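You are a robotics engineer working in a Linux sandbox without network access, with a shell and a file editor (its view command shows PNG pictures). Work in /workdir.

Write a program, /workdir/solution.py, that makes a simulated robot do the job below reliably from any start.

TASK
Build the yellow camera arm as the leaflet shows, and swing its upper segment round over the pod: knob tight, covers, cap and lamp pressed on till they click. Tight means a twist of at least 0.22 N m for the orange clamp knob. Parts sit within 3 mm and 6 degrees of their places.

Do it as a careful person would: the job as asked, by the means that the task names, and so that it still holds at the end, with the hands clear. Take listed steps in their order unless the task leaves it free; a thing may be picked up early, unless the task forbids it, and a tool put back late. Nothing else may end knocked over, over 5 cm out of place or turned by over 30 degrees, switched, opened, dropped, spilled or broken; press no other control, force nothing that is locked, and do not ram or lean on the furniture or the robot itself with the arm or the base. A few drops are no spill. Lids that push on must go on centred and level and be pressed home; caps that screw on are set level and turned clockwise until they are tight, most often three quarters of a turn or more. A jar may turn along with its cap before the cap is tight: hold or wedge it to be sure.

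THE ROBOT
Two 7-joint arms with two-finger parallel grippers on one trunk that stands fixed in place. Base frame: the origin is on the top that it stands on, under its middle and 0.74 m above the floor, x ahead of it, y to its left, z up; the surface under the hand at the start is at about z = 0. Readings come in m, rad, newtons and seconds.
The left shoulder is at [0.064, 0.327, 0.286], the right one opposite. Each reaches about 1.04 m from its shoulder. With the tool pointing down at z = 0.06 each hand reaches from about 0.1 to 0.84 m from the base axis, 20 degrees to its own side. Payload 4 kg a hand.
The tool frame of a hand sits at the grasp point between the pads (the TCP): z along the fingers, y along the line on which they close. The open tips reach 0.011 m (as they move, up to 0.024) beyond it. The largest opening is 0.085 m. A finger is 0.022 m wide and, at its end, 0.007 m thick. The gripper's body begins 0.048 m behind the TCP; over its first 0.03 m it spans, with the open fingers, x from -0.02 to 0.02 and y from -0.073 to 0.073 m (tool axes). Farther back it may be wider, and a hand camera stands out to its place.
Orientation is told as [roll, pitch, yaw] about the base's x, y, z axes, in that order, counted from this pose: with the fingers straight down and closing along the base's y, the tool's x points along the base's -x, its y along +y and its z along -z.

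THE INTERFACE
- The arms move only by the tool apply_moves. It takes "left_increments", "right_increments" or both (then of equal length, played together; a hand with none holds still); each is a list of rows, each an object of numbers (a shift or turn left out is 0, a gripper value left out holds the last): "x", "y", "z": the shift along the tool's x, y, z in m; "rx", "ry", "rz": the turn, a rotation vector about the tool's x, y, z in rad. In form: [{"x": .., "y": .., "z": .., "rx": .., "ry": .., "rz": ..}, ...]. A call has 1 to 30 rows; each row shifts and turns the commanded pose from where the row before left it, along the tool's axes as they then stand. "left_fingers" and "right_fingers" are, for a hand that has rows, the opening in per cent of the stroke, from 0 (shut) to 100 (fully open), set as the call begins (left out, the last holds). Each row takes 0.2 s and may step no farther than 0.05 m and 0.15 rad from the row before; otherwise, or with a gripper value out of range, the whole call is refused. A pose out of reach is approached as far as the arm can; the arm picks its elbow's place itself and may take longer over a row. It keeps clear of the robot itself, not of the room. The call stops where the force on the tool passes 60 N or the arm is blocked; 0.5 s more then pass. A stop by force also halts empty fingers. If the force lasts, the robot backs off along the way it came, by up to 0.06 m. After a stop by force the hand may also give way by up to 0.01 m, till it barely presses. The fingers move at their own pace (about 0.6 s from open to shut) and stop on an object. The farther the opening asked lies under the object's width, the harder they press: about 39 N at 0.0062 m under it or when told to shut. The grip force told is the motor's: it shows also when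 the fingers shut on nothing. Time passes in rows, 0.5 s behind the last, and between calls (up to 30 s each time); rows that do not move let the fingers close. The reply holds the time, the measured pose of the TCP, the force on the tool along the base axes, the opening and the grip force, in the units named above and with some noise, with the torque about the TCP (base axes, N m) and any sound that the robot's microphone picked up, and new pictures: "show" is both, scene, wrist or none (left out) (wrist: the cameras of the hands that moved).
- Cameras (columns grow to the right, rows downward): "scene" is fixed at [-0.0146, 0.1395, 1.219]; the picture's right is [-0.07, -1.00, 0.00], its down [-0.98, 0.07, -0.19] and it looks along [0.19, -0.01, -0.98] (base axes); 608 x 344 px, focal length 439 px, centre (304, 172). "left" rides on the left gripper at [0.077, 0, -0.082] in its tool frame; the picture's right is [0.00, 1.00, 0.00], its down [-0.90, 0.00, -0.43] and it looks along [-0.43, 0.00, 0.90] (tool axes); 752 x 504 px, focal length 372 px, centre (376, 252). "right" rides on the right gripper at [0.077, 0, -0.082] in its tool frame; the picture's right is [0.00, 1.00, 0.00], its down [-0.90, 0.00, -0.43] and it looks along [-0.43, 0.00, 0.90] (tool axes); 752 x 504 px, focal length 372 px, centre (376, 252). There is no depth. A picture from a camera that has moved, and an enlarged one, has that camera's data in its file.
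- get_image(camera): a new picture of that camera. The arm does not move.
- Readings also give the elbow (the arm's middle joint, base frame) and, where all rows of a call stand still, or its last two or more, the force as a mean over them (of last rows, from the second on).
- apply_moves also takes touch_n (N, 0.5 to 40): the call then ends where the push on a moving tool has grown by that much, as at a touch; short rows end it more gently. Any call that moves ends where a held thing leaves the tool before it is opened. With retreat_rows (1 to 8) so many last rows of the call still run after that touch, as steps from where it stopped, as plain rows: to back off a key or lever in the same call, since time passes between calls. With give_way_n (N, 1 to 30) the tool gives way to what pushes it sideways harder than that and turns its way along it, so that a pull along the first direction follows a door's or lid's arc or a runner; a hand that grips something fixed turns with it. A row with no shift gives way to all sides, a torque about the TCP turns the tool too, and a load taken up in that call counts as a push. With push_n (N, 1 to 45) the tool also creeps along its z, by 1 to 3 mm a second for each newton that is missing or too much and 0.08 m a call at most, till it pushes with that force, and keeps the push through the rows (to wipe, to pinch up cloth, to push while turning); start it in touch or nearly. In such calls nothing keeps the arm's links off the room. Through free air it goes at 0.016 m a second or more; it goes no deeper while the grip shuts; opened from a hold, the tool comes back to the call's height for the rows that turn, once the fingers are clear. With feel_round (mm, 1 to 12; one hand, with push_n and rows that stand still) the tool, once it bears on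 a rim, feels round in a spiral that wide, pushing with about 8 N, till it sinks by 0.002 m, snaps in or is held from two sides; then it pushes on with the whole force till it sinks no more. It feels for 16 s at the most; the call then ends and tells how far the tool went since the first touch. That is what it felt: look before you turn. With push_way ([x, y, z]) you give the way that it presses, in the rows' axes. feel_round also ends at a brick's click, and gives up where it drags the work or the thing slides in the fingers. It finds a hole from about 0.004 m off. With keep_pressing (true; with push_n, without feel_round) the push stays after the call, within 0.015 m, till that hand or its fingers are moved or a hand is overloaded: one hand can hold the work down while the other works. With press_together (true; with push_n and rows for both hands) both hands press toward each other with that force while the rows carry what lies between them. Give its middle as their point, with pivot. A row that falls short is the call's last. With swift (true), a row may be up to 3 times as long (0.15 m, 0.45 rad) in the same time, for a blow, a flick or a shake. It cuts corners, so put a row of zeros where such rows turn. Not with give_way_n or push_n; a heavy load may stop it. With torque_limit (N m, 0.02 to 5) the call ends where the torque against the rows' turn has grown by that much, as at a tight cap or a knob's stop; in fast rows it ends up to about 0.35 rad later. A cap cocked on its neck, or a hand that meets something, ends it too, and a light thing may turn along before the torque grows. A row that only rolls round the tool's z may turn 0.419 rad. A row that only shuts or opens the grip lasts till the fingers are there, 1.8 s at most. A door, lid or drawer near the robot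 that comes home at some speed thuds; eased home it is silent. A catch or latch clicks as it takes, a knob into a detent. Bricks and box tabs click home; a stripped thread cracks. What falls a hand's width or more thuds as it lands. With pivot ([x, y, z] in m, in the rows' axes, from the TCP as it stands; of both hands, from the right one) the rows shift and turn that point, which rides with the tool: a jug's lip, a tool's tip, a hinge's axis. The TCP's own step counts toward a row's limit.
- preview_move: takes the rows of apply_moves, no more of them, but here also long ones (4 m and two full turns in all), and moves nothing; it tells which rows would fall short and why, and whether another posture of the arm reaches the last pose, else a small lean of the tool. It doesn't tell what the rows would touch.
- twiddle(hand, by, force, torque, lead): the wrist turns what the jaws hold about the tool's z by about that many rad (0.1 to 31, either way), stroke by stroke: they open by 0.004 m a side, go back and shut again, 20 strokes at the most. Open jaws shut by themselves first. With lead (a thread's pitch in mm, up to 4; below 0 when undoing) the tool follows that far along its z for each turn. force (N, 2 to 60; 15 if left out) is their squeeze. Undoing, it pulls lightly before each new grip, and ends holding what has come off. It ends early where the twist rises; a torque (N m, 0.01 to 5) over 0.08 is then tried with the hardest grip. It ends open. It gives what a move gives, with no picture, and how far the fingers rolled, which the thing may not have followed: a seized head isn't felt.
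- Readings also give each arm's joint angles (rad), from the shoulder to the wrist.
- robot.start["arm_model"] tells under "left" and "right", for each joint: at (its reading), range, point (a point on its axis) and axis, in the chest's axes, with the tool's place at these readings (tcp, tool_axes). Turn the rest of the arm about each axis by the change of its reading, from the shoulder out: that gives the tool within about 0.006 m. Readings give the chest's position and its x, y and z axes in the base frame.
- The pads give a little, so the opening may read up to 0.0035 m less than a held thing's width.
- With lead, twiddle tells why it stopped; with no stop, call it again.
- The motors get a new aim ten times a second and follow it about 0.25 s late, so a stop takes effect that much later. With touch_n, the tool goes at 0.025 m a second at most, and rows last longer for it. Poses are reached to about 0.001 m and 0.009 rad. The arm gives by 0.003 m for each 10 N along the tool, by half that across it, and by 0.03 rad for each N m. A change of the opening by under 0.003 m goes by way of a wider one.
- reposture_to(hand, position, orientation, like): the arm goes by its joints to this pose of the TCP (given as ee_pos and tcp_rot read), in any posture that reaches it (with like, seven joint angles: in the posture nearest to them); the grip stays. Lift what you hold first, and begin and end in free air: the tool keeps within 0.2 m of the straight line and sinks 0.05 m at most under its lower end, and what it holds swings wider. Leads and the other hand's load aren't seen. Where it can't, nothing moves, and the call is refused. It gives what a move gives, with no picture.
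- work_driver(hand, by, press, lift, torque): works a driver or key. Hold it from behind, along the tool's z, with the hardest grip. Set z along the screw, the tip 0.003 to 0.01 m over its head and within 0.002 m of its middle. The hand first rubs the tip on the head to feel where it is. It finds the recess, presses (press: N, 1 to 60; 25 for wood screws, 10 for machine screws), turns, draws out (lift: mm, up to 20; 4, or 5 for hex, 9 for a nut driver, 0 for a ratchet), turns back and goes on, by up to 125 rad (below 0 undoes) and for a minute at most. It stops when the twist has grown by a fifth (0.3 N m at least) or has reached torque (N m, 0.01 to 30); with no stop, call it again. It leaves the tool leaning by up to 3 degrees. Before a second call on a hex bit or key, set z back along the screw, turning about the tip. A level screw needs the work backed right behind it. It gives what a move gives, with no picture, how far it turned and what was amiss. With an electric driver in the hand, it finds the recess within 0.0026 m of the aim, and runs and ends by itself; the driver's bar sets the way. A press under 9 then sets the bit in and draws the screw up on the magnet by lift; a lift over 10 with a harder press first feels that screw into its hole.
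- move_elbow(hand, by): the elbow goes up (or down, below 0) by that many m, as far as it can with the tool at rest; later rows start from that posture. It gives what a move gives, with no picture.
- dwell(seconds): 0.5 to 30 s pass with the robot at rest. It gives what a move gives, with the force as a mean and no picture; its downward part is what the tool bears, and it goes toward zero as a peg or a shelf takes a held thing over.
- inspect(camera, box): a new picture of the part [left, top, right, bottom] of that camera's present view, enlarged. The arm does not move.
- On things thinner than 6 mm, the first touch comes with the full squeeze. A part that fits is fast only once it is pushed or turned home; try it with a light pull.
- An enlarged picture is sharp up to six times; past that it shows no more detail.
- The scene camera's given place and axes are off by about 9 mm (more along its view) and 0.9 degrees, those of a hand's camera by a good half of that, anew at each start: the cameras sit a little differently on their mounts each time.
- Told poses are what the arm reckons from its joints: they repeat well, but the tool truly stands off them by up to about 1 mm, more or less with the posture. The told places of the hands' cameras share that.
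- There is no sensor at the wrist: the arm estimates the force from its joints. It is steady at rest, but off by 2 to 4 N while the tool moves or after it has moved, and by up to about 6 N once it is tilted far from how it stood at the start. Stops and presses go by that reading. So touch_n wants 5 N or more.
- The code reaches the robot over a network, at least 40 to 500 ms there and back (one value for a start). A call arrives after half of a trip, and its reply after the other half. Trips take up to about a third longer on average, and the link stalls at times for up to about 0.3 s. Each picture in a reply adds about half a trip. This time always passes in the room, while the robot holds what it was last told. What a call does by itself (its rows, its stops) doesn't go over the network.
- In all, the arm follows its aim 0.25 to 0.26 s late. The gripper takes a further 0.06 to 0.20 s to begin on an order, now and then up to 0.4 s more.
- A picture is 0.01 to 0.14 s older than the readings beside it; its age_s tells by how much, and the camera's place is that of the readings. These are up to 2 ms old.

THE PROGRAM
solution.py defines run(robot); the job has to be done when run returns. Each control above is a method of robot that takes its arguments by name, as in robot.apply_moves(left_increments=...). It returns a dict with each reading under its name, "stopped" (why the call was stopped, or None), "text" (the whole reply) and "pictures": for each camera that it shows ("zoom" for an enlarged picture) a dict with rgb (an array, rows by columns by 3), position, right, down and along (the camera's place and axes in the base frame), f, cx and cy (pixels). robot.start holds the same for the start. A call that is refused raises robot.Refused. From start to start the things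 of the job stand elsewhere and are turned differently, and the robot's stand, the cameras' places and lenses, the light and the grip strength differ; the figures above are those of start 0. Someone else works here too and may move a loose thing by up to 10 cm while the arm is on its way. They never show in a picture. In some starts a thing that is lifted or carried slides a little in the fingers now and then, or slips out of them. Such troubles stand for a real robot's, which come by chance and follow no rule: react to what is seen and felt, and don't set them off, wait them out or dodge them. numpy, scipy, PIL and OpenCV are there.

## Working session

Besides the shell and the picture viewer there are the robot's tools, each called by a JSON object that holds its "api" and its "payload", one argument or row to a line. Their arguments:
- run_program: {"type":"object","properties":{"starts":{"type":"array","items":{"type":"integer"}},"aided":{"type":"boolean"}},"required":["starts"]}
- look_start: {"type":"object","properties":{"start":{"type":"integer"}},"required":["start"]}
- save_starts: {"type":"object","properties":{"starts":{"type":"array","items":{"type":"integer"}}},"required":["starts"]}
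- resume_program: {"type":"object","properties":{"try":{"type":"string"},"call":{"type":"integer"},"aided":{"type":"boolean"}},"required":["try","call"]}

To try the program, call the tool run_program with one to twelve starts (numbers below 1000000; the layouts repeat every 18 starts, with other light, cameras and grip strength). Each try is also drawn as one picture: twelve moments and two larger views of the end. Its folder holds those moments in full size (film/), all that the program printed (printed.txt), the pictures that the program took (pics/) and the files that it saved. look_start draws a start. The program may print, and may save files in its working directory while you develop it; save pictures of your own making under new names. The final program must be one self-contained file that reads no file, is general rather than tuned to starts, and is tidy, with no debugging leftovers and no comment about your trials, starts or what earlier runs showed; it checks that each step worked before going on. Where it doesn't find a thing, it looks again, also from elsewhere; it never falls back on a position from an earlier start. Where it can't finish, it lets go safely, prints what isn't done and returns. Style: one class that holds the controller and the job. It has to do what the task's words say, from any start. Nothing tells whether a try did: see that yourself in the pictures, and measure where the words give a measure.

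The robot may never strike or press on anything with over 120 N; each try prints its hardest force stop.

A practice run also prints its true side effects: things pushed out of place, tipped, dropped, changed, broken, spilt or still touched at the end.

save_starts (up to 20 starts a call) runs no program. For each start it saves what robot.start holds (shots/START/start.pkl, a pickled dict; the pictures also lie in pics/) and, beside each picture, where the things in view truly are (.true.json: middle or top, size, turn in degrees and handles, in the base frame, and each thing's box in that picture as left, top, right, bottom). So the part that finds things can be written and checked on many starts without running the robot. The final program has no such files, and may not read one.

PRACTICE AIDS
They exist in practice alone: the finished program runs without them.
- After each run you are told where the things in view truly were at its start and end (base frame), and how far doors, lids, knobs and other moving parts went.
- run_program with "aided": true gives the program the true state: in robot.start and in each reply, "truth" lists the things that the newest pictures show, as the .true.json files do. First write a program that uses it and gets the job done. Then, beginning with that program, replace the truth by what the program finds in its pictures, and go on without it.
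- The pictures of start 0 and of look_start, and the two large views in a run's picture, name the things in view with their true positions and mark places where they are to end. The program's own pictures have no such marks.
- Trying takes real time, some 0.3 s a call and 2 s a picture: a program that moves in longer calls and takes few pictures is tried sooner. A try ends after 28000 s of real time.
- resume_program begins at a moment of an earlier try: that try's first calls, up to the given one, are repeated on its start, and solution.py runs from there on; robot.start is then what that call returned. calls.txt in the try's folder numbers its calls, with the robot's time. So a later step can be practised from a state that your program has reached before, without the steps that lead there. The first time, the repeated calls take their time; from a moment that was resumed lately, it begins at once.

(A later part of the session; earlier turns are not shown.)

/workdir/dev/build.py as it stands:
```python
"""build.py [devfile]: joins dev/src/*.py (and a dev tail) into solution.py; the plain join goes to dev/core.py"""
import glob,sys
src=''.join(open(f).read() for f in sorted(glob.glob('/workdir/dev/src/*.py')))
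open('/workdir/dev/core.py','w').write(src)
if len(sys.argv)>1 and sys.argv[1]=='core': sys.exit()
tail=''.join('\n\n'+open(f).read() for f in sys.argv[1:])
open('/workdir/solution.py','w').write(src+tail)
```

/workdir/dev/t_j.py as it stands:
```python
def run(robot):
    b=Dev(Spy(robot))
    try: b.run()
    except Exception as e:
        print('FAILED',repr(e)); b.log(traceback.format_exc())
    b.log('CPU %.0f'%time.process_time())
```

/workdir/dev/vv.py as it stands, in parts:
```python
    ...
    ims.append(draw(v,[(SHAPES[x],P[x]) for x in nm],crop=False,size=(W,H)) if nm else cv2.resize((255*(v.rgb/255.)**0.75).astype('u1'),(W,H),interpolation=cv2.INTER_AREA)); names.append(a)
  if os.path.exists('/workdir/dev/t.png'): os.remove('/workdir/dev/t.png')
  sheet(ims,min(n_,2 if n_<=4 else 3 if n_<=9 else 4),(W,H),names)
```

{"api": "run_program", "payload": {
  "starts": [200,201,202,203,204,205,206,207,208,209,210,211],
  "aided": false
}}

```text
start 200: the program ran to its end; ended at 888 s after 368 calls; force stops 0; side effects: none; picture: runs/028_start200/film.png
truly, at the start (base frame, m): bronze thrust ring middle [0.226, 0.288, 0.004], turned 101.0 degrees; yellow jointed arm middle [0.263, -0.24, 0.025], turned 14.0 degrees; red locating pin middle [0.393, 0.235, 0.008], turned -102.0 degrees; test pod middle [0.409, -0.388, 0.022], turned 166.0 degrees; thick washer middle [0.209, 0.392, 0.004], turned 108.0 degrees; nylon sleeve middle [0.198, -0.357, 0.015], turned -97.0 degrees; round camera middle [0.526, 0.369, 0.044], turned 72.0 degrees; orange clamp knob middle [0.408, 0.482, 0.014], turned -127.0 degrees; long cable cover middle [0.177, 0.119, 0.007], turned 11.0 degrees; short cable cover middle [0.506, -0.401, 0.007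], turned 42.0 degrees; grey elbow cap middle [0.165, -0.102, 0.008], turned 95.0 degrees; green signal lamp middle [0.283, -0.367, 0.013], turned 113.0 degrees; camera arm upper segment middle [0.324, -0.225, 0.049], turned to 0.0 degrees (shut 0.0, open 120.0); leaflet middle [0.574, -0.095, 0.133], turned -90.0 degrees; tape measure middle [0.625, -0.41, 0.033], turned -110.0 degrees; parts holder middle [0.431, 0.303, 0.013], turned -88.0 degrees
truly, at the end (base frame, m): yellow jointed arm middle [0.4, 0.058, 0.113], turned -90.0 degrees; red locating pin middle [0.4, 0.175, 0.106], turned 82.0 degrees; test pod middle [0.298, -0.109, 0.03], turned -149.0 degrees; thick washer middle [0.4, 0.121, 0.142], turned 63.0 degrees; nylon sleeve middle [0.299, -0.11, 0.141], turned -113.0 degrees; round camera middle [0.3, -0.11, 0.154], turned -19.0 degrees; orange clamp knob middle [0.4, 0.12, 0.159], turned 120.0 degrees; long cable cover middle [0.4, 0.034, 0.117], turned -90.0 degrees; short cable cover middle [0.349, -0.081, 0.149], turned -149.0 degrees; grey elbow cap middle [0.4, -0.05, 0.155], turned 126.0 degrees; green signal lamp middle [0.3, -0.111, 0.205], turned 112.0 degrees
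truly, parts that move: camera arm upper segment turns from 0 (shut) to 120 (open) degrees: 0 at the start, 0 to 121.1 on the way, 120.9 at the end
Trouble: the short slipped out of the fingers.
The camera arm is built.

start 201: the program ran to its end; ended at 701 s after 336 calls; force stops 0; side effects: none; picture: runs/028_start201/film.png
truly, at the start (base frame, m): bronze thrust ring middle [0.069, 0.103, 0.004], turned -62.0 degrees; yellow jointed arm middle [0.364, -0.259, 0.025], turned -23.0 degrees; red locating pin middle [0.256, -0.001, 0.007], turned 172.0 degrees; test pod middle [0.362, -0.422, 0.022], turned -157.0 degrees; thick washer middle [0.183, 0.019, 0.004], turned 140.0 degrees; nylon sleeve middle [0.227, -0.116, 0.015], turned 40.0 degrees; round camera middle [0.285, 0.194, 0.044], turned 75.0 degrees; orange clamp knob middle [0.098, 0.206, 0.014], turned -105.0 degrees; long cable cover middle [0.206, 0.276, 0.007], turned -76.0 degrees; short cable cover middle [0.163, -0.231, 0.007], turned 31.0 degrees; grey elbow cap middle [0.521, -0.4, 0.008], turned -69.0 degrees; green signal lamp middle [0.292, -0.41, 0.013], turned 51.0 degrees; camera arm upper segment middle [0.422, -0.284, 0.049], turned to 0.0 degrees (shut 0.0, open 120.0); leaflet middle [0.624, -0.13, 0.133], turned -89.0 degrees
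truly, at the end (base frame, m): bronze thrust ring middle [0.45, 0.07, 0.084], turned -120.0 degrees; yellow jointed arm middle [0.45, 0.007, 0.113], turned -90.0 degrees; red locating pin middle [0.451, 0.125, 0.106], turned 64.0 degrees; test pod middle [0.347, -0.159, 0.03], turned -126.0 degrees; thick washer middle [0.45, 0.071, 0.142], turned 95.0 degrees; nylon sleeve middle [0.346, -0.158, 0.141], turned 8.0 degrees; round camera middle [0.347, -0.158, 0.154], turned 45.0 degrees; orange clamp knob middle [0.45, 0.07, 0.159], turned 163.0 degrees; long cable cover middle [0.449, -0.016, 0.118], turned -91.0 degrees; short cable cover middle [0.396, -0.129, 0.149], turned 30.0 degrees; grey elbow cap middle [0.449, -0.1, 0.155], turned -24.0 degrees; green signal lamp middle [0.347, -0.158, 0.205], turned 95.0 degrees
truly, parts that move: camera arm upper segment turns from 0 (shut) to 120 (open) degrees: 0 at the start, 0 to 120 on the way, 119.9 at the end
The camera arm is built.

start 202: the program ran to its end; ended at 790 s after 351 calls; force stops 0; side effects: none; picture: runs/028_start202/film.png
truly, at the start (base frame, m): bronze thrust ring middle [0.118, 0.167, 0.004], turned -52.0 degrees; yellow jointed arm middle [0.259, -0.307, 0.025], turned -93.0 degrees; red locating pin middle [0.328, 0.278, 0.007], turned 119.0 degrees; test pod middle [0.372, -0.42, 0.022], turned 177.0 degrees; thick washer middle [0.218, 0.097, 0.004], turned -93.0 degrees; nylon sleeve middle [0.492, -0.518, 0.015], turned 76.0 degrees; round camera middle [0.255, 0.352, 0.044], turned 101.0 degrees; orange clamp knob middle [0.285, 0.164, 0.014], turned 84.0 degrees; long cable cover middle [0.294, 0.461, 0.007], turned -18.0 degrees; short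 cable cover middle [0.348, -0.245, 0.007], turned -27.0 degrees; grey elbow cap middle [0.24, -0.13, 0.008], turned 169.0 degrees; green signal lamp middle [0.179, -0.206, 0.013], turned -122.0 degrees; camera arm upper segment middle [0.256, -0.37, 0.049], turned to 0.0 degrees (shut 0.0, open 120.0); leaflet middle [0.618, -0.069, 0.133], turned -92.0 degrees; parts holder middle [0.455, 0.33, 0.013], turned -90.0 degrees; tape measure middle [0.675, -0.41, 0.033], turned -110.0 degrees
truly, at the end (base frame, m): bronze thrust ring middle [0.45, 0.12, 0.084], turned -94.0 degrees; yellow jointed arm middle [0.45, 0.058, 0.113], turned -90.0 degrees; test pod middle [0.347, -0.108, 0.03], turned -144.0 degrees; thick washer middle [0.45, 0.121, 0.142], turned -92.0 degrees; nylon sleeve middle [0.349, -0.109, 0.141], turned 121.0 degrees; round camera middle [0.35, -0.109, 0.154], turned 56.0 degrees; orange clamp knob middle [0.45, 0.12, 0.159], turned 12.0 degrees; short cable cover middle [0.399, -0.08, 0.149], turned 30.0 degrees; grey elbow cap middle [0.451, -0.05, 0.155], turned 155.0 degrees; green signal lamp middle [0.35, -0.109, 0.205], turned -105.0 degrees
truly, parts that move: camera arm upper segment turns from 0 (shut) to 120 (open) degrees: 0 at the start, 0 to 120.4 on the way, 120.3 at the end
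Trouble: the washer was missed.
The camera arm is built.

start 203: the program ran to its end; ended at 1207 s after 472 calls; force stops 0; side effects: none; picture: runs/028_start203/film.png
truly, at the start (base frame, m): bronze thrust ring middle [0.209, 0.704, 0.004], turned -139.0 degrees; yellow jointed arm middle [-0.17, -0.003, 0.025], turned -80.0 degrees; red locating pin middle [0.294, 0.611, 0.007], turned -8.0 degrees; test pod middle [0.23, -0.173, 0.022], turned 153.0 degrees; thick washer middle [-0.075, 0.577, 0.004], turned 51.0 degrees; nylon sleeve middle [0.327, -0.155, 0.015], turned -162.0 degrees; round camera middle [0.341, 0.443, 0.044], turned 152.0 degrees; orange clamp knob middle [0.023, 0.184, 0.014], turned -121.0 degrees; long cable cover middle [-0.008, 0.456, 0.007], turned 139.0 degrees; short cable cover middle [0.139, 0.001, 0.007], turned 130.0 degrees; grey elbow cap middle [0.102, -0.127, 0.008], turned 13.0 degrees; green signal lamp middle [-0.058, 0.166, 0.013], turned -165.0 degrees; leaflet middle [0.374, 0.105, 0.133], turned -90.0 degrees; pen pot middle [0.425, 0.45, 0.049], turned -90.0 degrees; insulating tape middle [0.4, 0.58, 0.01], turned -90.0 degrees; tape measure middle [0.425, -0.21, 0.033], turned -110.0 degrees
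truly, at the end (base frame, m): yellow jointed arm middle [0.2, 0.257, 0.113], turned -90.0 degrees; test pod middle [0.098, 0.09, 0.03], turned 179.0 degrees; thick washer middle [0.2, 0.321, 0.142], turned 48.0 degrees; nylon sleeve middle [0.096, 0.092, 0.141], turned 151.0 degrees; round camera middle [0.096, 0.092, 0.154], turned 27.0 degrees; long cable cover middle [0.2, 0.234, 0.118], turned -90.0 degrees; short cable cover middle [0.147, 0.121, 0.149], turned 30.0 degrees; grey elbow cap middle [0.199, 0.15, 0.155], turned 57.0 degrees; green signal lamp middle [0.096, 0.092, 0.205], turned 179.0 degrees
truly, parts that move: camera arm upper segment turns from 0 (shut) to 120 (open) degrees: 0 at the start, 0 to 120.2 on the way, 119.8 at the end
Trouble: the pod slipped out of the fingers.
Trouble: the pod slipped out of the fingers.
Trouble: the washer slipped out of the fingers.
Trouble: the knob was missed.
The camera arm is built.

start 204: the program ran to its end; ended at 1016 s after 470 calls; force stops 2, the hardest at 70 N; side effects: none; picture: runs/028_start204/film.png
truly, at the start (base frame, m): bronze thrust ring middle [0.116, 0.154, 0.004], turned 79.0 degrees; yellow jointed arm middle [0.23, -0.319, 0.025], turned 67.0 degrees; red locating pin middle [0.495, 0.213, 0.009], turned 83.0 degrees; test pod middle [0.407, -0.468, 0.022], turned 78.0 degrees; thick washer middle [0.561, 0.062, 0.004], turned -99.0 degrees; nylon sleeve middle [0.179, -0.148, 0.015], turned -162.0 degrees; round camera middle [0.306, 0.115, 0.044], turned 160.0 degrees; long cable cover middle [0.403, 0.351, 0.007], turned 3.0 degrees; short cable cover middle [0.269, -0.564, 0.007], turned -162.0 degrees; grey elbow cap middle [0.189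, -0.519, 0.008], turned -91.0 degrees; green signal lamp middle [0.371, -0.345, 0.013], turned -59.0 degrees; leaflet middle [0.624, -0.245, 0.133], turned -90.0 degrees; camera arm upper segment middle [0.255, -0.261, 0.049], turned to 0.0 degrees (shut 0.0, open 120.0)
truly, at the end (base frame, m): yellow jointed arm middle [0.452, -0.092, 0.113], turned -88.0 degrees; red locating pin middle [0.449, 0.025, 0.106], turned 170.0 degrees; test pod middle [0.348, -0.259, 0.03], turned 93.0 degrees; thick washer middle [0.451, -0.03, 0.142], turned -104.0 degrees; nylon sleeve middle [0.354, -0.262, 0.141], turned -88.0 degrees; round camera middle [0.354, -0.263, 0.154], turned 130.0 degrees; orange clamp knob middle [0.45, -0.03, 0.159], turned -117.0 degrees; long cable cover middle [0.452, -0.116, 0.117], turned -89.0 degrees; short cable cover middle [0.404, -0.231, 0.149], turned -148.0 degrees; grey elbow cap middle [0.455, -0.2, 0.155], turned -15.0 degrees; green signal lamp middle [0.354, -0.263, 0.205], turned -59.0 degrees
truly, parts that move: camera arm upper segment turns from 0 (shut) to 120 (open) degrees: 0 at the start, 0 to 120.5 on the way, 120.3 at the end
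Trouble: the long did not click.
Trouble: the sleeve did not go in.
Trouble: the sleeve did not go in.
Trouble: the left arm was held up on its way.
Trouble: the left arm was held up on its way.
The camera arm is built.

start 205: the program ran to its end; ended at 685 s after 317 calls; force stops 0; side effects: none; picture: runs/028_start205/film.png
truly, at the start (base frame, m): bronze thrust ring middle [0.225, 0.232, 0.004], turned 176.0 degrees; yellow jointed arm middle [0.237, -0.276, 0.025], turned -99.0 degrees; red locating pin middle [0.305, 0.329, 0.007], turned 161.0 degrees; test pod middle [0.477, -0.427, 0.022], turned -8.0 degrees; thick washer middle [0.298, 0.244, 0.004], turned -151.0 degrees; nylon sleeve middle [0.448, -0.352, 0.015], turned -6.0 degrees; round camera middle [0.33, 0.458, 0.044], turned -170.0 degrees; orange clamp knob middle [0.197, -0.011, 0.014], turned -162.0 degrees; long cable cover middle [0.259, 0.09, 0.007], turned 86.0 degrees; short cable cover middle [0.354, -0.498, 0.007], turned 64.0 degrees; grey elbow cap middle [0.479, -0.528, 0.008], turned -92.0 degrees; green signal lamp middle [0.321, -0.225, 0.013], turned -166.0 degrees; leaflet middle [0.624, -0.145, 0.133], turned -90.0 degrees; camera arm upper segment middle [0.227, -0.338, 0.049], turned to 0.0 degrees (shut 0.0, open 120.0)
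truly, at the end (base frame, m): bronze thrust ring middle [0.45, 0.07, 0.084], turned 150.0 degrees; yellow jointed arm middle [0.45, 0.008, 0.113], turned -90.0 degrees; test pod middle [0.348, -0.158, 0.03], turned -23.0 degrees; thick washer middle [0.45, 0.07, 0.142], turned 180.0 degrees; nylon sleeve middle [0.349, -0.16, 0.141], turned -4.0 degrees; round camera middle [0.349, -0.159, 0.154], turned 100.0 degrees; orange clamp knob middle [0.45, 0.07, 0.159], turned -147.0 degrees; long cable cover middle [0.45, -0.016, 0.118], turned 90.0 degrees; short cable cover middle [0.399, -0.13, 0.149], turned 30.0 degrees; grey elbow cap middle [0.45, -0.1, 0.155], turned -32.0 degrees; green signal lamp middle [0.349, -0.159, 0.205], turned -150.0 degrees
truly, parts that move: camera arm upper segment turns from 0 (shut) to 120 (open) degrees: 0 at the start, 0 to 120.9 on the way, 120.4 at the end
The camera arm is built.

start 206: the program ran to its end; ended at 826 s after 367 calls; force stops 0; side effects: none; picture: runs/028_start206/film.png
truly, at the start (base frame, m): bronze thrust ring middle [0.247, 0.18, 0.004], turned 87.0 degrees; yellow jointed arm middle [0.169, -0.094, 0.025], turned 117.0 degrees; red locating pin middle [0.334, 0.271, 0.007], turned 85.0 degrees; test pod middle [0.256, -0.327, 0.022], turned -87.0 degrees; thick washer middle [0.237, 0.109, 0.004], turned -38.0 degrees; nylon sleeve middle [0.458, -0.472, 0.015], turned 118.0 degrees; round camera middle [0.136, 0.252, 0.044], turned -131.0 degrees; orange clamp knob middle [0.331, 0.384, 0.014], turned -41.0 degrees; long cable cover middle [0.268, 0.527, 0.007], turned 2.0 degrees; short cable cover middle [0.355, -0.392, 0.007], turned -166.0 degrees; grey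 elbow cap middle [0.456, -0.274, 0.008], turned 66.0 degrees; green signal lamp middle [0.465, -0.335, 0.013], turned -145.0 degrees; tape measure middle [0.675, -0.36, 0.033], turned -110.0 degrees; leaflet middle [0.619, -0.029, 0.133], turned -90.0 degrees; two-way radio middle [0.67, -0.48, 0.093], turned -78.0 degrees; camera arm upper segment middle [0.14, -0.038, 0.049], turned to 0.0 degrees (shut 0.0, open 120.0)
truly, at the end (base frame, m): yellow jointed arm middle [0.45, 0.108, 0.113], turned -90.0 degrees; red locating pin middle [0.45, 0.225, 0.106], turned -20.0 degrees; test pod middle [0.348, -0.059, 0.03], turned -72.0 degrees; thick washer middle [0.45, 0.17, 0.142], turned -37.0 degrees; nylon sleeve middle [0.347, -0.057, 0.141], turned -168.0 degrees; round camera middle [0.347, -0.057, 0.154], turned -161.0 degrees; orange clamp knob middle [0.45, 0.17, 0.159], turned -98.0 degrees; long cable cover middle [0.45, 0.084, 0.117], turned -91.0 degrees; short cable cover middle [0.397, -0.029, 0.149], turned -151.0 degrees; grey elbow cap middle [0.45, 0.0, 0.155], turned 65.0 degrees; green signal lamp middle [0.347, -0.057, 0.205], turned -85.0 degrees
truly, parts that move: camera arm upper segment turns from 0 (shut) to 120 (open) degrees: 0 at the start, 0 to 119.9 on the way, 119.3 at the end
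The camera arm is built.

start 207: the program ran to its end; ended at 1525 s after 706 calls; force stops 0; side effects: none; picture: runs/028_start207/film.png
truly, at the start (base frame, m): bronze thrust ring middle [0.217, -0.227, 0.004], turned 139.0 degrees; yellow jointed arm middle [0.506, -0.532, 0.025], turned -52.0 degrees; test pod middle [0.695, -0.421, 0.022], turned -54.0 degrees; thick washer middle [0.014, 0.103, 0.004], turned 77.0 degrees; nylon sleeve middle [0.382, -0.366, 0.015], turned -163.0 degrees; round camera middle [0.116, -0.053, 0.044], turned -170.0 degrees; orange clamp knob middle [0.148, 0.06, 0.014], turned 141.0 degrees; long cable cover middle [0.03, -0.124, 0.007], turned -178.0 degrees; short cable cover middle [0.731, -0.348, 0.007], turned -175.0 degrees; grey elbow cap middle [0.371, -0.283, 0.008], turned 156.0 degrees; green signal lamp middle [0.431, -0.324, 0.013], turned 36.0 degrees; leaflet middle [0.614, -0.015, 0.133], turned -45.0 degrees; camera arm upper segment middle [0.544, -0.582, 0.049], turned to 0.0 degrees (shut 0.0, open 120.0)
truly, at the end (base frame, m): yellow jointed arm middle [0.384, -0.03, 0.113], turned -45.0 degrees; red locating pin middle [0.301, 0.053, 0.107], turned 128.0 degrees; test pod middle [0.43, -0.221, 0.03], turned -39.0 degrees; thick washer middle [0.157, -0.105, 0.019], turned 111.0 degrees; nylon sleeve middle [0.382, -0.366, 0.015], turned -163.0 degrees; round camera middle [0.117, -0.053, 0.044], turned -176.0 degrees; orange clamp knob middle [0.148, 0.06, 0.014], turned 141.0 degrees; long cable cover middle [0.03, -0.124, 0.007], turned -178.0 degrees; short cable cover middle [0.731, -0.348, 0.007], turned -175.0 degrees; grey elbow cap middle [0.371, -0.283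, 0.008], turned 156.0 degrees; green signal lamp middle [0.431, -0.324, 0.013], turned 36.0 degrees
truly, parts that move: camera arm upper segment turns from 0 (shut) to 120 (open) degrees: 0 at the start, 0 to 120.2 on the way, 120.2 at the end
Trouble: the pin slipped out of the fingers.
Trouble: the washer slipped out of the fingers.
Trouble: the washer is not in sight.
Trouble: the washer is not in sight.
Trouble: the washer is not in sight.
Trouble: the washer is not in sight.
Trouble: the washer is not in sight.
Trouble: the washer is not in sight.
Trouble: the washer is not in sight.
Trouble: the washer is not in sight.
Trouble: the washer is not in sight.
Trouble: the washer is not in sight.
Trouble: the washer is not in sight.
Trouble: the washer is not in sight.
Trouble: the washer is not in sight.
Not done: washer, swing, knob, cap, short, long, sleeve, camera, lamp.

start 208: the program ran to its end; ended at 750 s after 338 calls; force stops 0; side effects: none; picture: runs/028_start208/film.png
truly, at the start (base frame, m): bronze thrust ring middle [0.316, 0.413, 0.004], turned -158.0 degrees; yellow jointed arm middle [0.118, -0.059, 0.025], turned 88.0 degrees; red locating pin middle [0.232, 0.15, 0.007], turned -63.0 degrees; test pod middle [0.45, -0.372, 0.022], turned 43.0 degrees; thick washer middle [0.55, 0.356, 0.004], turned -106.0 degrees; nylon sleeve middle [0.263, -0.03, 0.015], turned 156.0 degrees; round camera middle [0.579, 0.443, 0.044], turned 132.0 degrees; long cable cover middle [0.232, 0.311, 0.007], turned -86.0 degrees; short cable cover middle [0.221, -0.155, 0.007], turned -169.0 degrees; grey elbow cap middle [0.38, -0.125, 0.008], turned 150.0 degrees; green signal lamp middle [0.489, -0.196, 0.013], turned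 54.0 degrees; leaflet middle [0.617, 0.056, 0.133], turned -89.0 degrees; camera arm upper segment middle [0.119, 0.004, 0.049], turned to 0.0 degrees (shut 0.0, open 120.0); parts holder middle [0.455, 0.48, 0.013], turned -90.0 degrees; pen pot middle [0.675, 0.4, 0.049], turned -90.0 degrees
truly, at the end (base frame, m): yellow jointed arm middle [0.45, 0.208, 0.113], turned -90.0 degrees; test pod middle [0.347, 0.042, 0.03], turned 103.0 degrees; nylon sleeve middle [0.348, 0.042, 0.141], turned 125.0 degrees; round camera middle [0.348, 0.042, 0.154], turned 87.0 degrees; orange clamp knob middle [0.45, 0.27, 0.159], turned 146.0 degrees; long cable cover middle [0.45, 0.184, 0.118], turned -90.0 degrees; short cable cover middle [0.398, 0.07, 0.149], turned -150.0 degrees; grey elbow cap middle [0.45, 0.1, 0.155], turned 180.0 degrees; green signal lamp middle [0.348, 0.042, 0.205], turned 68.0 degrees
truly, parts that move: camera arm upper segment turns from 0 (shut) to 120 (open) degrees: 0 at the start, 0 to 120.1 on the way, 119.9 at the end
The camera arm is built.

start 209: the program ran to its end; ended at 782 s after 379 calls; force stops 0; side effects: none; picture: runs/028_start209/film.png
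truly, at the start (base frame, m): bronze thrust ring middle [0.209, 0.093, 0.004], turned 166.0 degrees; yellow jointed arm middle [0.136, -0.139, 0.025], turned -78.0 degrees; red locating pin middle [0.563, 0.259, 0.007], turned 149.0 degrees; test pod middle [0.38, -0.229, 0.022], turned 56.0 degrees; thick washer middle [0.251, 0.259, 0.004], turned 31.0 degrees; nylon sleeve middle [0.245, -0.302, 0.015], turned 71.0 degrees; round camera middle [0.249, 0.325, 0.044], turned -155.0 degrees; orange clamp knob middle [0.232, 0.185, 0.014], turned -168.0 degrees; long cable cover middle [0.557, 0.433, 0.007], turned 124.0 degrees; short cable cover middle [0.359, -0.416, 0.007], turned -132.0 degrees; grey elbow cap middle [0.346, -0.336, 0.008], turned -34.0 degrees; green signal lamp middle [0.251, -0.148, 0.013], turned -108.0 degrees; leaflet middle [0.616, -0.046, 0.133], turned -92.0 degrees; camera arm upper segment middle [0.149, -0.201, 0.049], turned to 0.0 degrees (shut 0.0, open 120.0); parts holder middle [0.455, 0.33, 0.013], turned -90.0 degrees
truly, at the end (base frame, m): bronze thrust ring middle [0.45, 0.12, 0.084], turned 166.0 degrees; yellow jointed arm middle [0.45, 0.058, 0.113], turned -90.0 degrees; red locating pin middle [0.45, 0.175, 0.106], turned 33.0 degrees; test pod middle [0.347, -0.108, 0.03], turned 56.0 degrees; thick washer middle [0.451, 0.121, 0.142], turned 15.0 degrees; nylon sleeve middle [0.346, -0.108, 0.141], turned 69.0 degrees; round camera middle [0.346, -0.108, 0.154], turned 175.0 degrees; orange clamp knob middle [0.45, 0.12, 0.159], turned 145.0 degrees; long cable cover middle [0.449, 0.034, 0.118], turned 90.0 degrees; short cable cover middle [0.396, -0.079, 0.149], turned -151.0 degrees; grey elbow cap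 middle [0.449, -0.05, 0.155], turned 11.0 degrees; green signal lamp middle [0.346, -0.108, 0.205], turned -107.0 degrees
truly, parts that move: camera arm upper segment turns from 0 (shut) to 120 (open) degrees: 0 at the start, 0 to 120.7 on the way, 119.8 at the end
Trouble: the pin slipped out of the fingers.
The camera arm is built.

start 210: the program ran to its end; ended at 801 s after 343 calls; force stops 0; side effects: none; picture: runs/028_start210/film.png
truly, at the start (base frame, m): bronze thrust ring middle [0.181, 0.116, 0.004], turned -70.0 degrees; yellow jointed arm middle [0.184, -0.236, 0.025], turned 93.0 degrees; red locating pin middle [0.561, 0.283, 0.007], turned 176.0 degrees; test pod middle [0.552, -0.364, 0.022], turned -114.0 degrees; thick washer middle [0.297, 0.426, 0.004], turned 82.0 degrees; nylon sleeve middle [0.352, -0.169, 0.015], turned 167.0 degrees; round camera middle [0.336, 0.342, 0.044], turned -63.0 degrees; orange clamp knob middle [0.279, 0.074, 0.014], turned 121.0 degrees; long cable cover middle [0.176, 0.415, 0.007], turned 91.0 degrees; short cable cover middle [0.184, -0.021, 0.007], turned -14.0 degrees; grey elbow cap middle [0.289, -0.351, 0.008], turned -82.0 degrees; green signal lamp middle [0.385, -0.262, 0.013], turned -3.0 degrees; camera arm upper segment middle [0.181, -0.173, 0.049], turned to 0.0 degrees (shut 0.0, open 120.0); leaflet middle [0.617, -0.011, 0.133], turned -90.0 degrees
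truly, at the end (base frame, m): bronze thrust ring middle [0.45, 0.17, 0.084], turned -113.0 degrees; yellow jointed arm middle [0.45, 0.108, 0.113], turned -90.0 degrees; red locating pin middle [0.45, 0.225, 0.106], turned 27.0 degrees; test pod middle [0.347, -0.058, 0.03], turned -69.0 degrees; thick washer middle [0.45, 0.171, 0.142], turned 38.0 degrees; nylon sleeve middle [0.349, -0.06, 0.141], turned -179.0 degrees; round camera middle [0.35, -0.06, 0.154], turned -137.0 degrees; orange clamp knob middle [0.45, 0.17, 0.159], turned 61.0 degrees; long cable cover middle [0.45, 0.084, 0.117], turned 90.0 degrees; short cable cover middle [0.399, -0.031, 0.149], turned -150.0 degrees; grey elbow cap middle [0.451, 0.0, 0.155], turned -36.0 degrees; green signal lamp middle [0.35, -0.06, 0.205], turned 11.0 degrees
truly, parts that move: camera arm upper segment turns from 0 (shut) to 120 (open) degrees: 0 at the start, 0 to 120.7 on the way, 120.5 at the end
The camera arm is built.

start 211: the program ran to its end; ended at 736 s after 333 calls; force stops 0; side effects: none; picture: runs/028_start211/film.png
truly, at the start (base frame, m): bronze thrust ring middle [0.151, -0.293, 0.004], turned 126.0 degrees; yellow jointed arm middle [0.501, -0.577, 0.025], turned 160.0 degrees; red locating pin middle [0.161, 0.021, 0.007], turned -40.0 degrees; test pod middle [0.641, -0.523, 0.022], turned 84.0 degrees; thick washer middle [0.178, -0.183, 0.004], turned -172.0 degrees; nylon sleeve middle [0.266, -0.368, 0.015], turned -65.0 degrees; round camera middle [0.284, 0.126, 0.044], turned -32.0 degrees; orange clamp knob middle [-0.014, 0.173, 0.014], turned -69.0 degrees; long cable cover middle [-0.005, -0.162, 0.007], turned 4.0 degrees; short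 cable cover middle [0.743, -0.353, 0.007], turned 128.0 degrees; grey elbow cap middle [0.485, -0.39, 0.008], turned 79.0 degrees; green signal lamp middle [0.54, -0.351, 0.013], turned -42.0 degrees; camera arm upper segment middle [0.442, -0.555, 0.049], turned to 0.0 degrees (shut 0.0, open 120.0); leaflet middle [0.574, -0.053, 0.133], turned -47.0 degrees; pen pot middle [0.407, 0.194, 0.049], turned -45.0 degrees
truly, at the end (base frame, m): bronze thrust ring middle [0.34, -0.057, 0.084], turned 153.0 degrees; yellow jointed arm middle [0.384, -0.101, 0.113], turned -45.0 degrees; red locating pin middle [0.301, -0.018, 0.106], turned -57.0 degrees; test pod middle [0.43, -0.291, 0.03], turned 100.0 degrees; thick washer middle [0.34, -0.057, 0.142], turned -143.0 degrees; nylon sleeve middle [0.431, -0.292, 0.141], turned -47.0 degrees; round camera middle [0.431, -0.292, 0.154], turned -152.0 degrees; orange clamp knob middle [0.339, -0.057, 0.159], turned -170.0 degrees; long cable cover middle [0.4, -0.117, 0.118], turned -45.0 degrees; short cable cover middle [0.445, -0.235, 0.149], turned 75.0 degrees; grey elbow cap middle [0.46, -0.177, 0.155], turned 125.0 degrees; green signal lamp middle [0.431, -0.292, 0.205], turned -41.0 degrees
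truly, parts that move: camera arm upper segment turns from 0 (shut) to 120 (open) degrees: 0 at the start, 0 to 121.2 on the way, 120.7 at the end
The camera arm is built.
```

View /workdir/runs/028_start204/film.png

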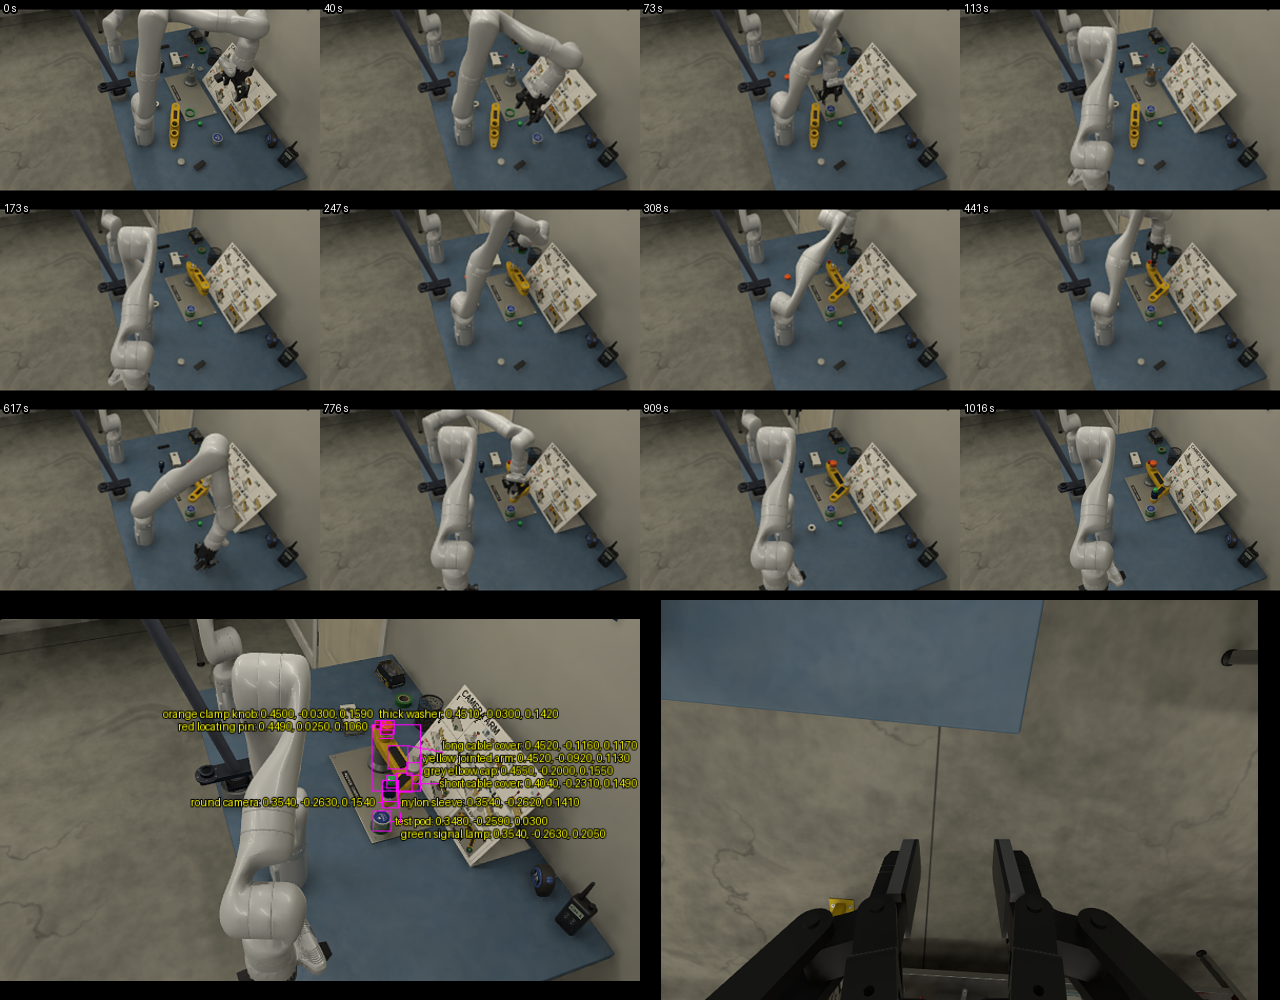

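```bash
cd /workdir/runs/028_start204; ls | head; ls pics | wc -l; cat printed.txt; grep -n -i -E 'stop|force' calls.txt | head; tail -150 calls.txt | awk '{printf "%s:%s:%s ",$1,$2,substr($4,1,4)}'
```

```text
calls.txt
film
film.png
pics
printed.txt
solution.py
128
Trouble: the long did not click.
Trouble: the sleeve did not go in.
Trouble: the sleeve did not go in.
Trouble: the left arm was held up on its way.
Trouble: the left arm was held up on its way.
The camera arm is built.
321:714.3:insp 322:715.8:appl 323:717.5:appl 324:718.6:dwel 325:718.7:insp 326:719.8:appl 327:721.2:appl 328:722.4:appl 329:723.6:appl 330:724.4:appl 331:725.5:dwel 332:725.6:insp 333:727.8:appl 334:729.9:appl 335:731.0:appl 336:733.2:appl 337:734.3:dwel 338:734.4:insp 339:735.6:appl 340:738.0:appl 341:739.1:dwel 342:739.2:insp 343:740.3:appl 344:741.8:appl 345:743.5:appl 346:744.7:appl 347:746.5:repo 348:748.4:appl 349:749.5:dwel 350:749.5:insp 351:751.1:appl 352:753.2:appl 353:755.0:appl 354:756.6:appl 355:758.4:appl 356:775.6:appl 357:777.0:appl 358:777.8:appl 359:778.9:dwel 360:779.0:insp 361:780.5:appl 362:782.6:appl 363:784.4:appl 364:786.1:appl 365:787.8:appl 366:805.0:appl 367:806.4:appl 368:807.5:dwel 369:807.6:insp 370:810.1:appl 371:813.1:appl 372:814.6:appl 373:816.4:appl 374:817.8:appl 375:819.4:appl 376:824.7:appl 377:828.7:appl 378:830.7:appl 379:831.8:dwel 380:831.9:get_ 381:837.2:repo 382:839.9:repo 383:842.6:repo 384:845.2:repo 385:854.0:repo 386:855.0:appl 387:856.2:appl 388:857.3:dwel 389:857.4:insp 390:859.4:appl 391:860.4:appl 392:863.6:repo 393:867.7:repo 394:877.6:repo 395:880.9:repo 396:883.9:repo 397:885.4:repo 398:886.8:repo 399:889.2:repo 400:891.2:repo 401:894.2:repo 402:897.8:repo 403:898.9:dwel 404:899.0:insp 405:900.8:appl 406:904.3:repo 407:908.9:repo 408:913.4:repo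 409:917.2:appl 410:918.3:dwel 411:918.3:insp 412:919.4:appl 413:920.9:appl 414:922.1:appl 415:923.3:appl 416:924.5:appl 417:927.7:appl 418:930.5:appl 419:931.6:dwel 420:931.7:insp 421:933.4:appl 422:936.4:appl 423:938.3:appl 424:940.2:appl 425:941.2:dwel 426:941.3:insp 427:942.8:appl 428:945.9:appl 429:947.0:dwel 430:947.0:insp 431:948.1:appl 432:949.6:appl 433:951.3:appl 434:952.5:appl 435:953.5:appl 436:956.5:appl 437:957.6:dwel 438:957.7:insp 439:959.3:appl 440:963.9:appl 441:965.3:appl 442:967.5:appl 443:968.6:dwel 444:968.7:insp 445:970.1:appl 446:972.9:appl 447:977.1:repo 448:981.6:repo 449:984.5:repo 450:987.3:repo 451:988.5:appl 452:989.5:dwel 453:989.6:insp 454:990.7:appl 455:992.1:appl 456:993.3:appl 457:994.7:appl 458:996.7:appl 459:997.7:appl 460:998.8:dwel 461:998.9:insp 462:1000.5:appl 463:1002.2:appl 464:1004.5:appl 465:1006.8:appl 466:1008.4:appl 467:1009.5:dwel 468:1009.5:insp 469:1012.8:repo 470:1015.9:repo 
```

```bash
cd /workdir/dev; python3 build.py common.py t_j.py; cd ../runs/028_start204; ls pics | tail -60 | tr '\n' ' '; cat ../028_start207/calls.txt | awk 'NR>150 && NR<215{printf "%s:%s:%s ",$1,$2,substr($4,1,4)}'
```

```text
280_zoom.json 280_zoom.png 285_zoom.json 285_zoom.png 294_zoom.json 294_zoom.png 301_zoom.json 301_zoom.png 306_zoom.json 306_zoom.png 315_zoom.json 315_zoom.png 321_zoom.json 321_zoom.png 330_zoom.json 330_zoom.png 339_zoom.json 339_zoom.png 366_left.json 366_left.png 369_zoom.json 369_zoom.png 373_zoom.json 373_zoom.png 381_zoom.json 381_zoom.png 387_zoom.json 387_zoom.png 391_zoom.json 391_zoom.png 399_zoom.json 399_zoom.png 410_zoom.json 410_zoom.png 419_zoom.json 419_zoom.png 431_left.json 431_left.png 440_zoom.json 440_zoom.png 456_zoom.json 456_zoom.png 464_zoom.json 464_zoom.png 473_zoom.json 473_zoom.png 479_zoom.json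 479_zoom.png 483_zoom.json 483_zoom.png 492_zoom.json 492_zoom.png 498_zoom.json 498_zoom.png 507_zoom.json 507_zoom.png 515_zoom.json 515_zoom.png 523_zoom.json 523_zoom.png 151:296.5:dwel 152:296.6:insp 153:297.6:appl 154:298.9:appl 155:300.4:appl 156:301.5:appl 157:302.5:appl 158:303.7:appl 159:305.4:appl 160:306.5:appl 161:307.6:dwel 162:307.6:get_ 163:310.6:appl 164:312.6:appl 165:313.6:dwel 166:313.6:get_ 167:317.5:appl 168:318.6:dwel 169:318.6:get_ 170:324.2:repo 171:325.3:dwel 172:325.4:get_ 173:330.2:appl 174:331.2:dwel 175:331.3:get_ 176:334.9:appl 177:336.0:dwel 178:336.0:get_ 179:340.4:repo 180:343.0:repo 181:344.0:dwel 182:344.1:get_ 183:349.4:repo 184:352.3:repo 185:355.1:repo 186:357.9:repo 187:362.5:repo 188:366.7:repo 189:375.6:repo 190:376.9:appl 191:378.1:appl 192:379.1:dwel 193:379.2:get_ 194:383.0:appl 195:388.3:repo 196:392.6:appl 197:393.6:dwel 198:393.7:get_ 199:400.8:repo 200:401.8:dwel 201:401.9:get_ 202:410.5:appl 203:414.4:repo 204:415.5:dwel 205:415.5:get_ 206:419.6:appl 207:420.7:dwel 208:420.7:get_ 209:425.6:repo 210:428.7:repo 211:429.7:dwel 212:429.8:get_ 213:435.0:appl 214:436.0:dwel 
```

{"api": "run_program", "payload": {
  "starts": [204,207],
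  "aided": true
}}

```text
start 204: the program ran to its end; ended at 759 s after 362 calls; force stops 0; side effects: none; picture: runs/029_start204/film.png
truly, at the start (base frame, m): bronze thrust ring middle [0.116, 0.154, 0.004], turned 79.0 degrees; yellow jointed arm middle [0.23, -0.319, 0.025], turned 67.0 degrees; red locating pin middle [0.495, 0.213, 0.009], turned 83.0 degrees; test pod middle [0.407, -0.468, 0.022], turned 78.0 degrees; thick washer middle [0.561, 0.062, 0.004], turned -99.0 degrees; nylon sleeve middle [0.179, -0.148, 0.015], turned -162.0 degrees; round camera middle [0.306, 0.115, 0.044], turned 160.0 degrees; long cable cover middle [0.403, 0.351, 0.007], turned 3.0 degrees; short cable cover middle [0.269, -0.564, 0.007], turned -162.0 degrees; grey elbow cap middle [0.189, -0.519, 0.008], turned -91.0 degrees; green signal lamp middle [0.371, -0.345, 0.013], turned -59.0 degrees; leaflet middle [0.624, -0.245, 0.133], turned -90.0 degrees; camera arm upper segment middle [0.255, -0.261, 0.049], turned to 0.0 degrees (shut 0.0, open 120.0)
truly, at the end (base frame, m): bronze thrust ring middle [0.45, -0.03, 0.084], turned 15.0 degrees; yellow jointed arm middle [0.45, -0.093, 0.113], turned -90.0 degrees; red locating pin middle [0.451, 0.025, 0.106], turned 37.0 degrees; test pod middle [0.347, -0.259, 0.03], turned 93.0 degrees; thick washer middle [0.45, -0.029, 0.142], turned -113.0 degrees; nylon sleeve middle [0.347, -0.26, 0.141], turned -178.0 degrees; round camera middle [0.348, -0.26, 0.154], turned 144.0 degrees; orange clamp knob middle [0.45, -0.03, 0.159], turned -117.0 degrees; long cable cover middle [0.45, -0.116, 0.118], turned -90.0 degrees; short cable cover middle [0.398, -0.23, 0.149], turned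 -150.0 degrees; grey elbow cap middle [0.45, -0.2, 0.155], turned -15.0 degrees; green signal lamp middle [0.348, -0.26, 0.205], turned -60.0 degrees
truly, parts that move: camera arm upper segment turns from 0 (shut) to 120 (open) degrees: 0 at the start, 0 to 120.6 on the way, 120.5 at the end
The camera arm is built.

start 207: the program ran to its end; ended at 880 s after 432 calls; force stops 0; side effects: none; picture: runs/029_start207/film.png
truly, at the start (base frame, m): bronze thrust ring middle [0.217, -0.227, 0.004], turned 139.0 degrees; yellow jointed arm middle [0.506, -0.532, 0.025], turned -52.0 degrees; test pod middle [0.695, -0.421, 0.022], turned -54.0 degrees; thick washer middle [0.014, 0.103, 0.004], turned 77.0 degrees; nylon sleeve middle [0.382, -0.366, 0.015], turned -163.0 degrees; round camera middle [0.116, -0.053, 0.044], turned -170.0 degrees; orange clamp knob middle [0.148, 0.06, 0.014], turned 141.0 degrees; long cable cover middle [0.03, -0.124, 0.007], turned -178.0 degrees; short cable cover middle [0.731, -0.348, 0.007], turned -175.0 degrees; grey elbow cap middle [0.371, -0.283, 0.008], turned 156.0 degrees; green signal lamp middle [0.431, -0.324, 0.013], turned 36.0 degrees; leaflet middle [0.614, -0.015, 0.133], turned -45.0 degrees; camera arm upper segment middle [0.544, -0.582, 0.049], turned to 0.0 degrees (shut 0.0, open 120.0)
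truly, at the end (base frame, m): yellow jointed arm middle [0.383, -0.03, 0.113], turned -46.0 degrees; red locating pin middle [0.301, 0.053, 0.106], turned 131.0 degrees; test pod middle [0.429, -0.221, 0.03], turned -39.0 degrees; thick washer middle [0.339, 0.015, 0.142], turned -46.0 degrees; nylon sleeve middle [0.427, -0.221, 0.141], turned -148.0 degrees; round camera middle [0.428, -0.221, 0.154], turned 160.0 degrees; orange clamp knob middle [0.339, 0.014, 0.159], turned 63.0 degrees; long cable cover middle [0.4, -0.047, 0.118], turned 134.0 degrees; short cable cover middle [0.443, -0.165, 0.149], turned -106.0 degrees; grey elbow cap middle [0.459, -0.107, 0.155], turned 166.0 degrees; green signal lamp middle [0.428, -0.221, 0.205], turned 50.0 degrees
truly, parts that move: camera arm upper segment turns from 0 (shut) to 120 (open) degrees: 0 at the start, 0 to 120.7 on the way, 120.3 at the end
Trouble: the arm slipped out of the fingers.
Trouble: the washer slipped out of the fingers.
Trouble: the washer is not where it was seen.
Trouble: the long did not click.
The camera arm is built.
```

```bash
cd /workdir/dev; cat > sheet.py <<'E'
import sys,glob,cv2,numpy as np,os
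run,a,b=sys.argv[1],int(sys.argv[2]),int(sys.argv[3]); cols=int(sys.argv[4]) if len(sys.argv)>4 else 4
fs=[f for f in sorted(glob.glob('/workdir/runs/%s/pics/*.png'%run)) if a<=int(os.path.basename(f).split('_')[0])<=b]
W=1500//cols; H=W*2//3; ims=[]
for f in fs:
    im=cv2.imread(f); s=min(W/im.shape[1],H/im.shape[0]); im=cv2.resize(im,None,fx=s,fy=s,interpolation=cv2.INTER_AREA)
    c=np.zeros((H,W,3),np.uint8); c[:im.shape[0],:im.shape[1]]=im[:H,:W]; cv2.putText(c,os.path.basename(f)[:-4],(4,16),0,0.55,(0,255,255),2); ims.append(c)
while len(ims)%cols: ims.append(ims[0]*0)
cv2.imwrite('/workdir/dev/t.png',np.vstack([np.hstack(ims[i:i+cols]) for i in range(0,len(ims),cols)]))
E
python3 sheet.py 028_start204 290 440; cat ../runs/028_start204/pics/339_zoom.json | head -c 700; awk 'NR>284 && NR<322{printf "%s:%s:%s ",$1,$2,substr($4,1,4)}' ../runs/028_start204/calls.txt
```

```text
{"position": [0.4514, -0.1932, 0.2813], "right": [-0.9998, -0.016, -0.0044], "down": [-0.0149, 0.7561, 0.6544], "along": [-0.0072, 0.6543, -0.7562], "f": 489.8, "cx": 386.5, "cy": 275.0, "age_s": 0.089}285:653.6:appl 286:654.9:appl 287:656.2:appl 288:657.5:appl 289:661.1:appl 290:662.2:appl 291:663.3:dwel 292:663.4:insp 293:665.6:appl 294:667.4:appl 295:669.5:appl 296:671.8:appl 297:673.9:appl 298:676.1:appl 299:678.3:appl 300:680.7:appl 301:682.9:appl 302:684.1:appl 303:685.3:appl 304:686.7:appl 305:688.7:appl 306:690.9:appl 307:693.1:appl 308:695.3:appl 309:697.5:appl 310:699.6:appl 311:701.9:appl 312:704.0:appl 313:705.2:appl 314:706.4:appl 315:708.0:appl 316:709.2:appl 317:710.3:dwel 318:710.4:get_ 319:713.1:appl 320:714.2:dwel 321:714.3:insp 
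```

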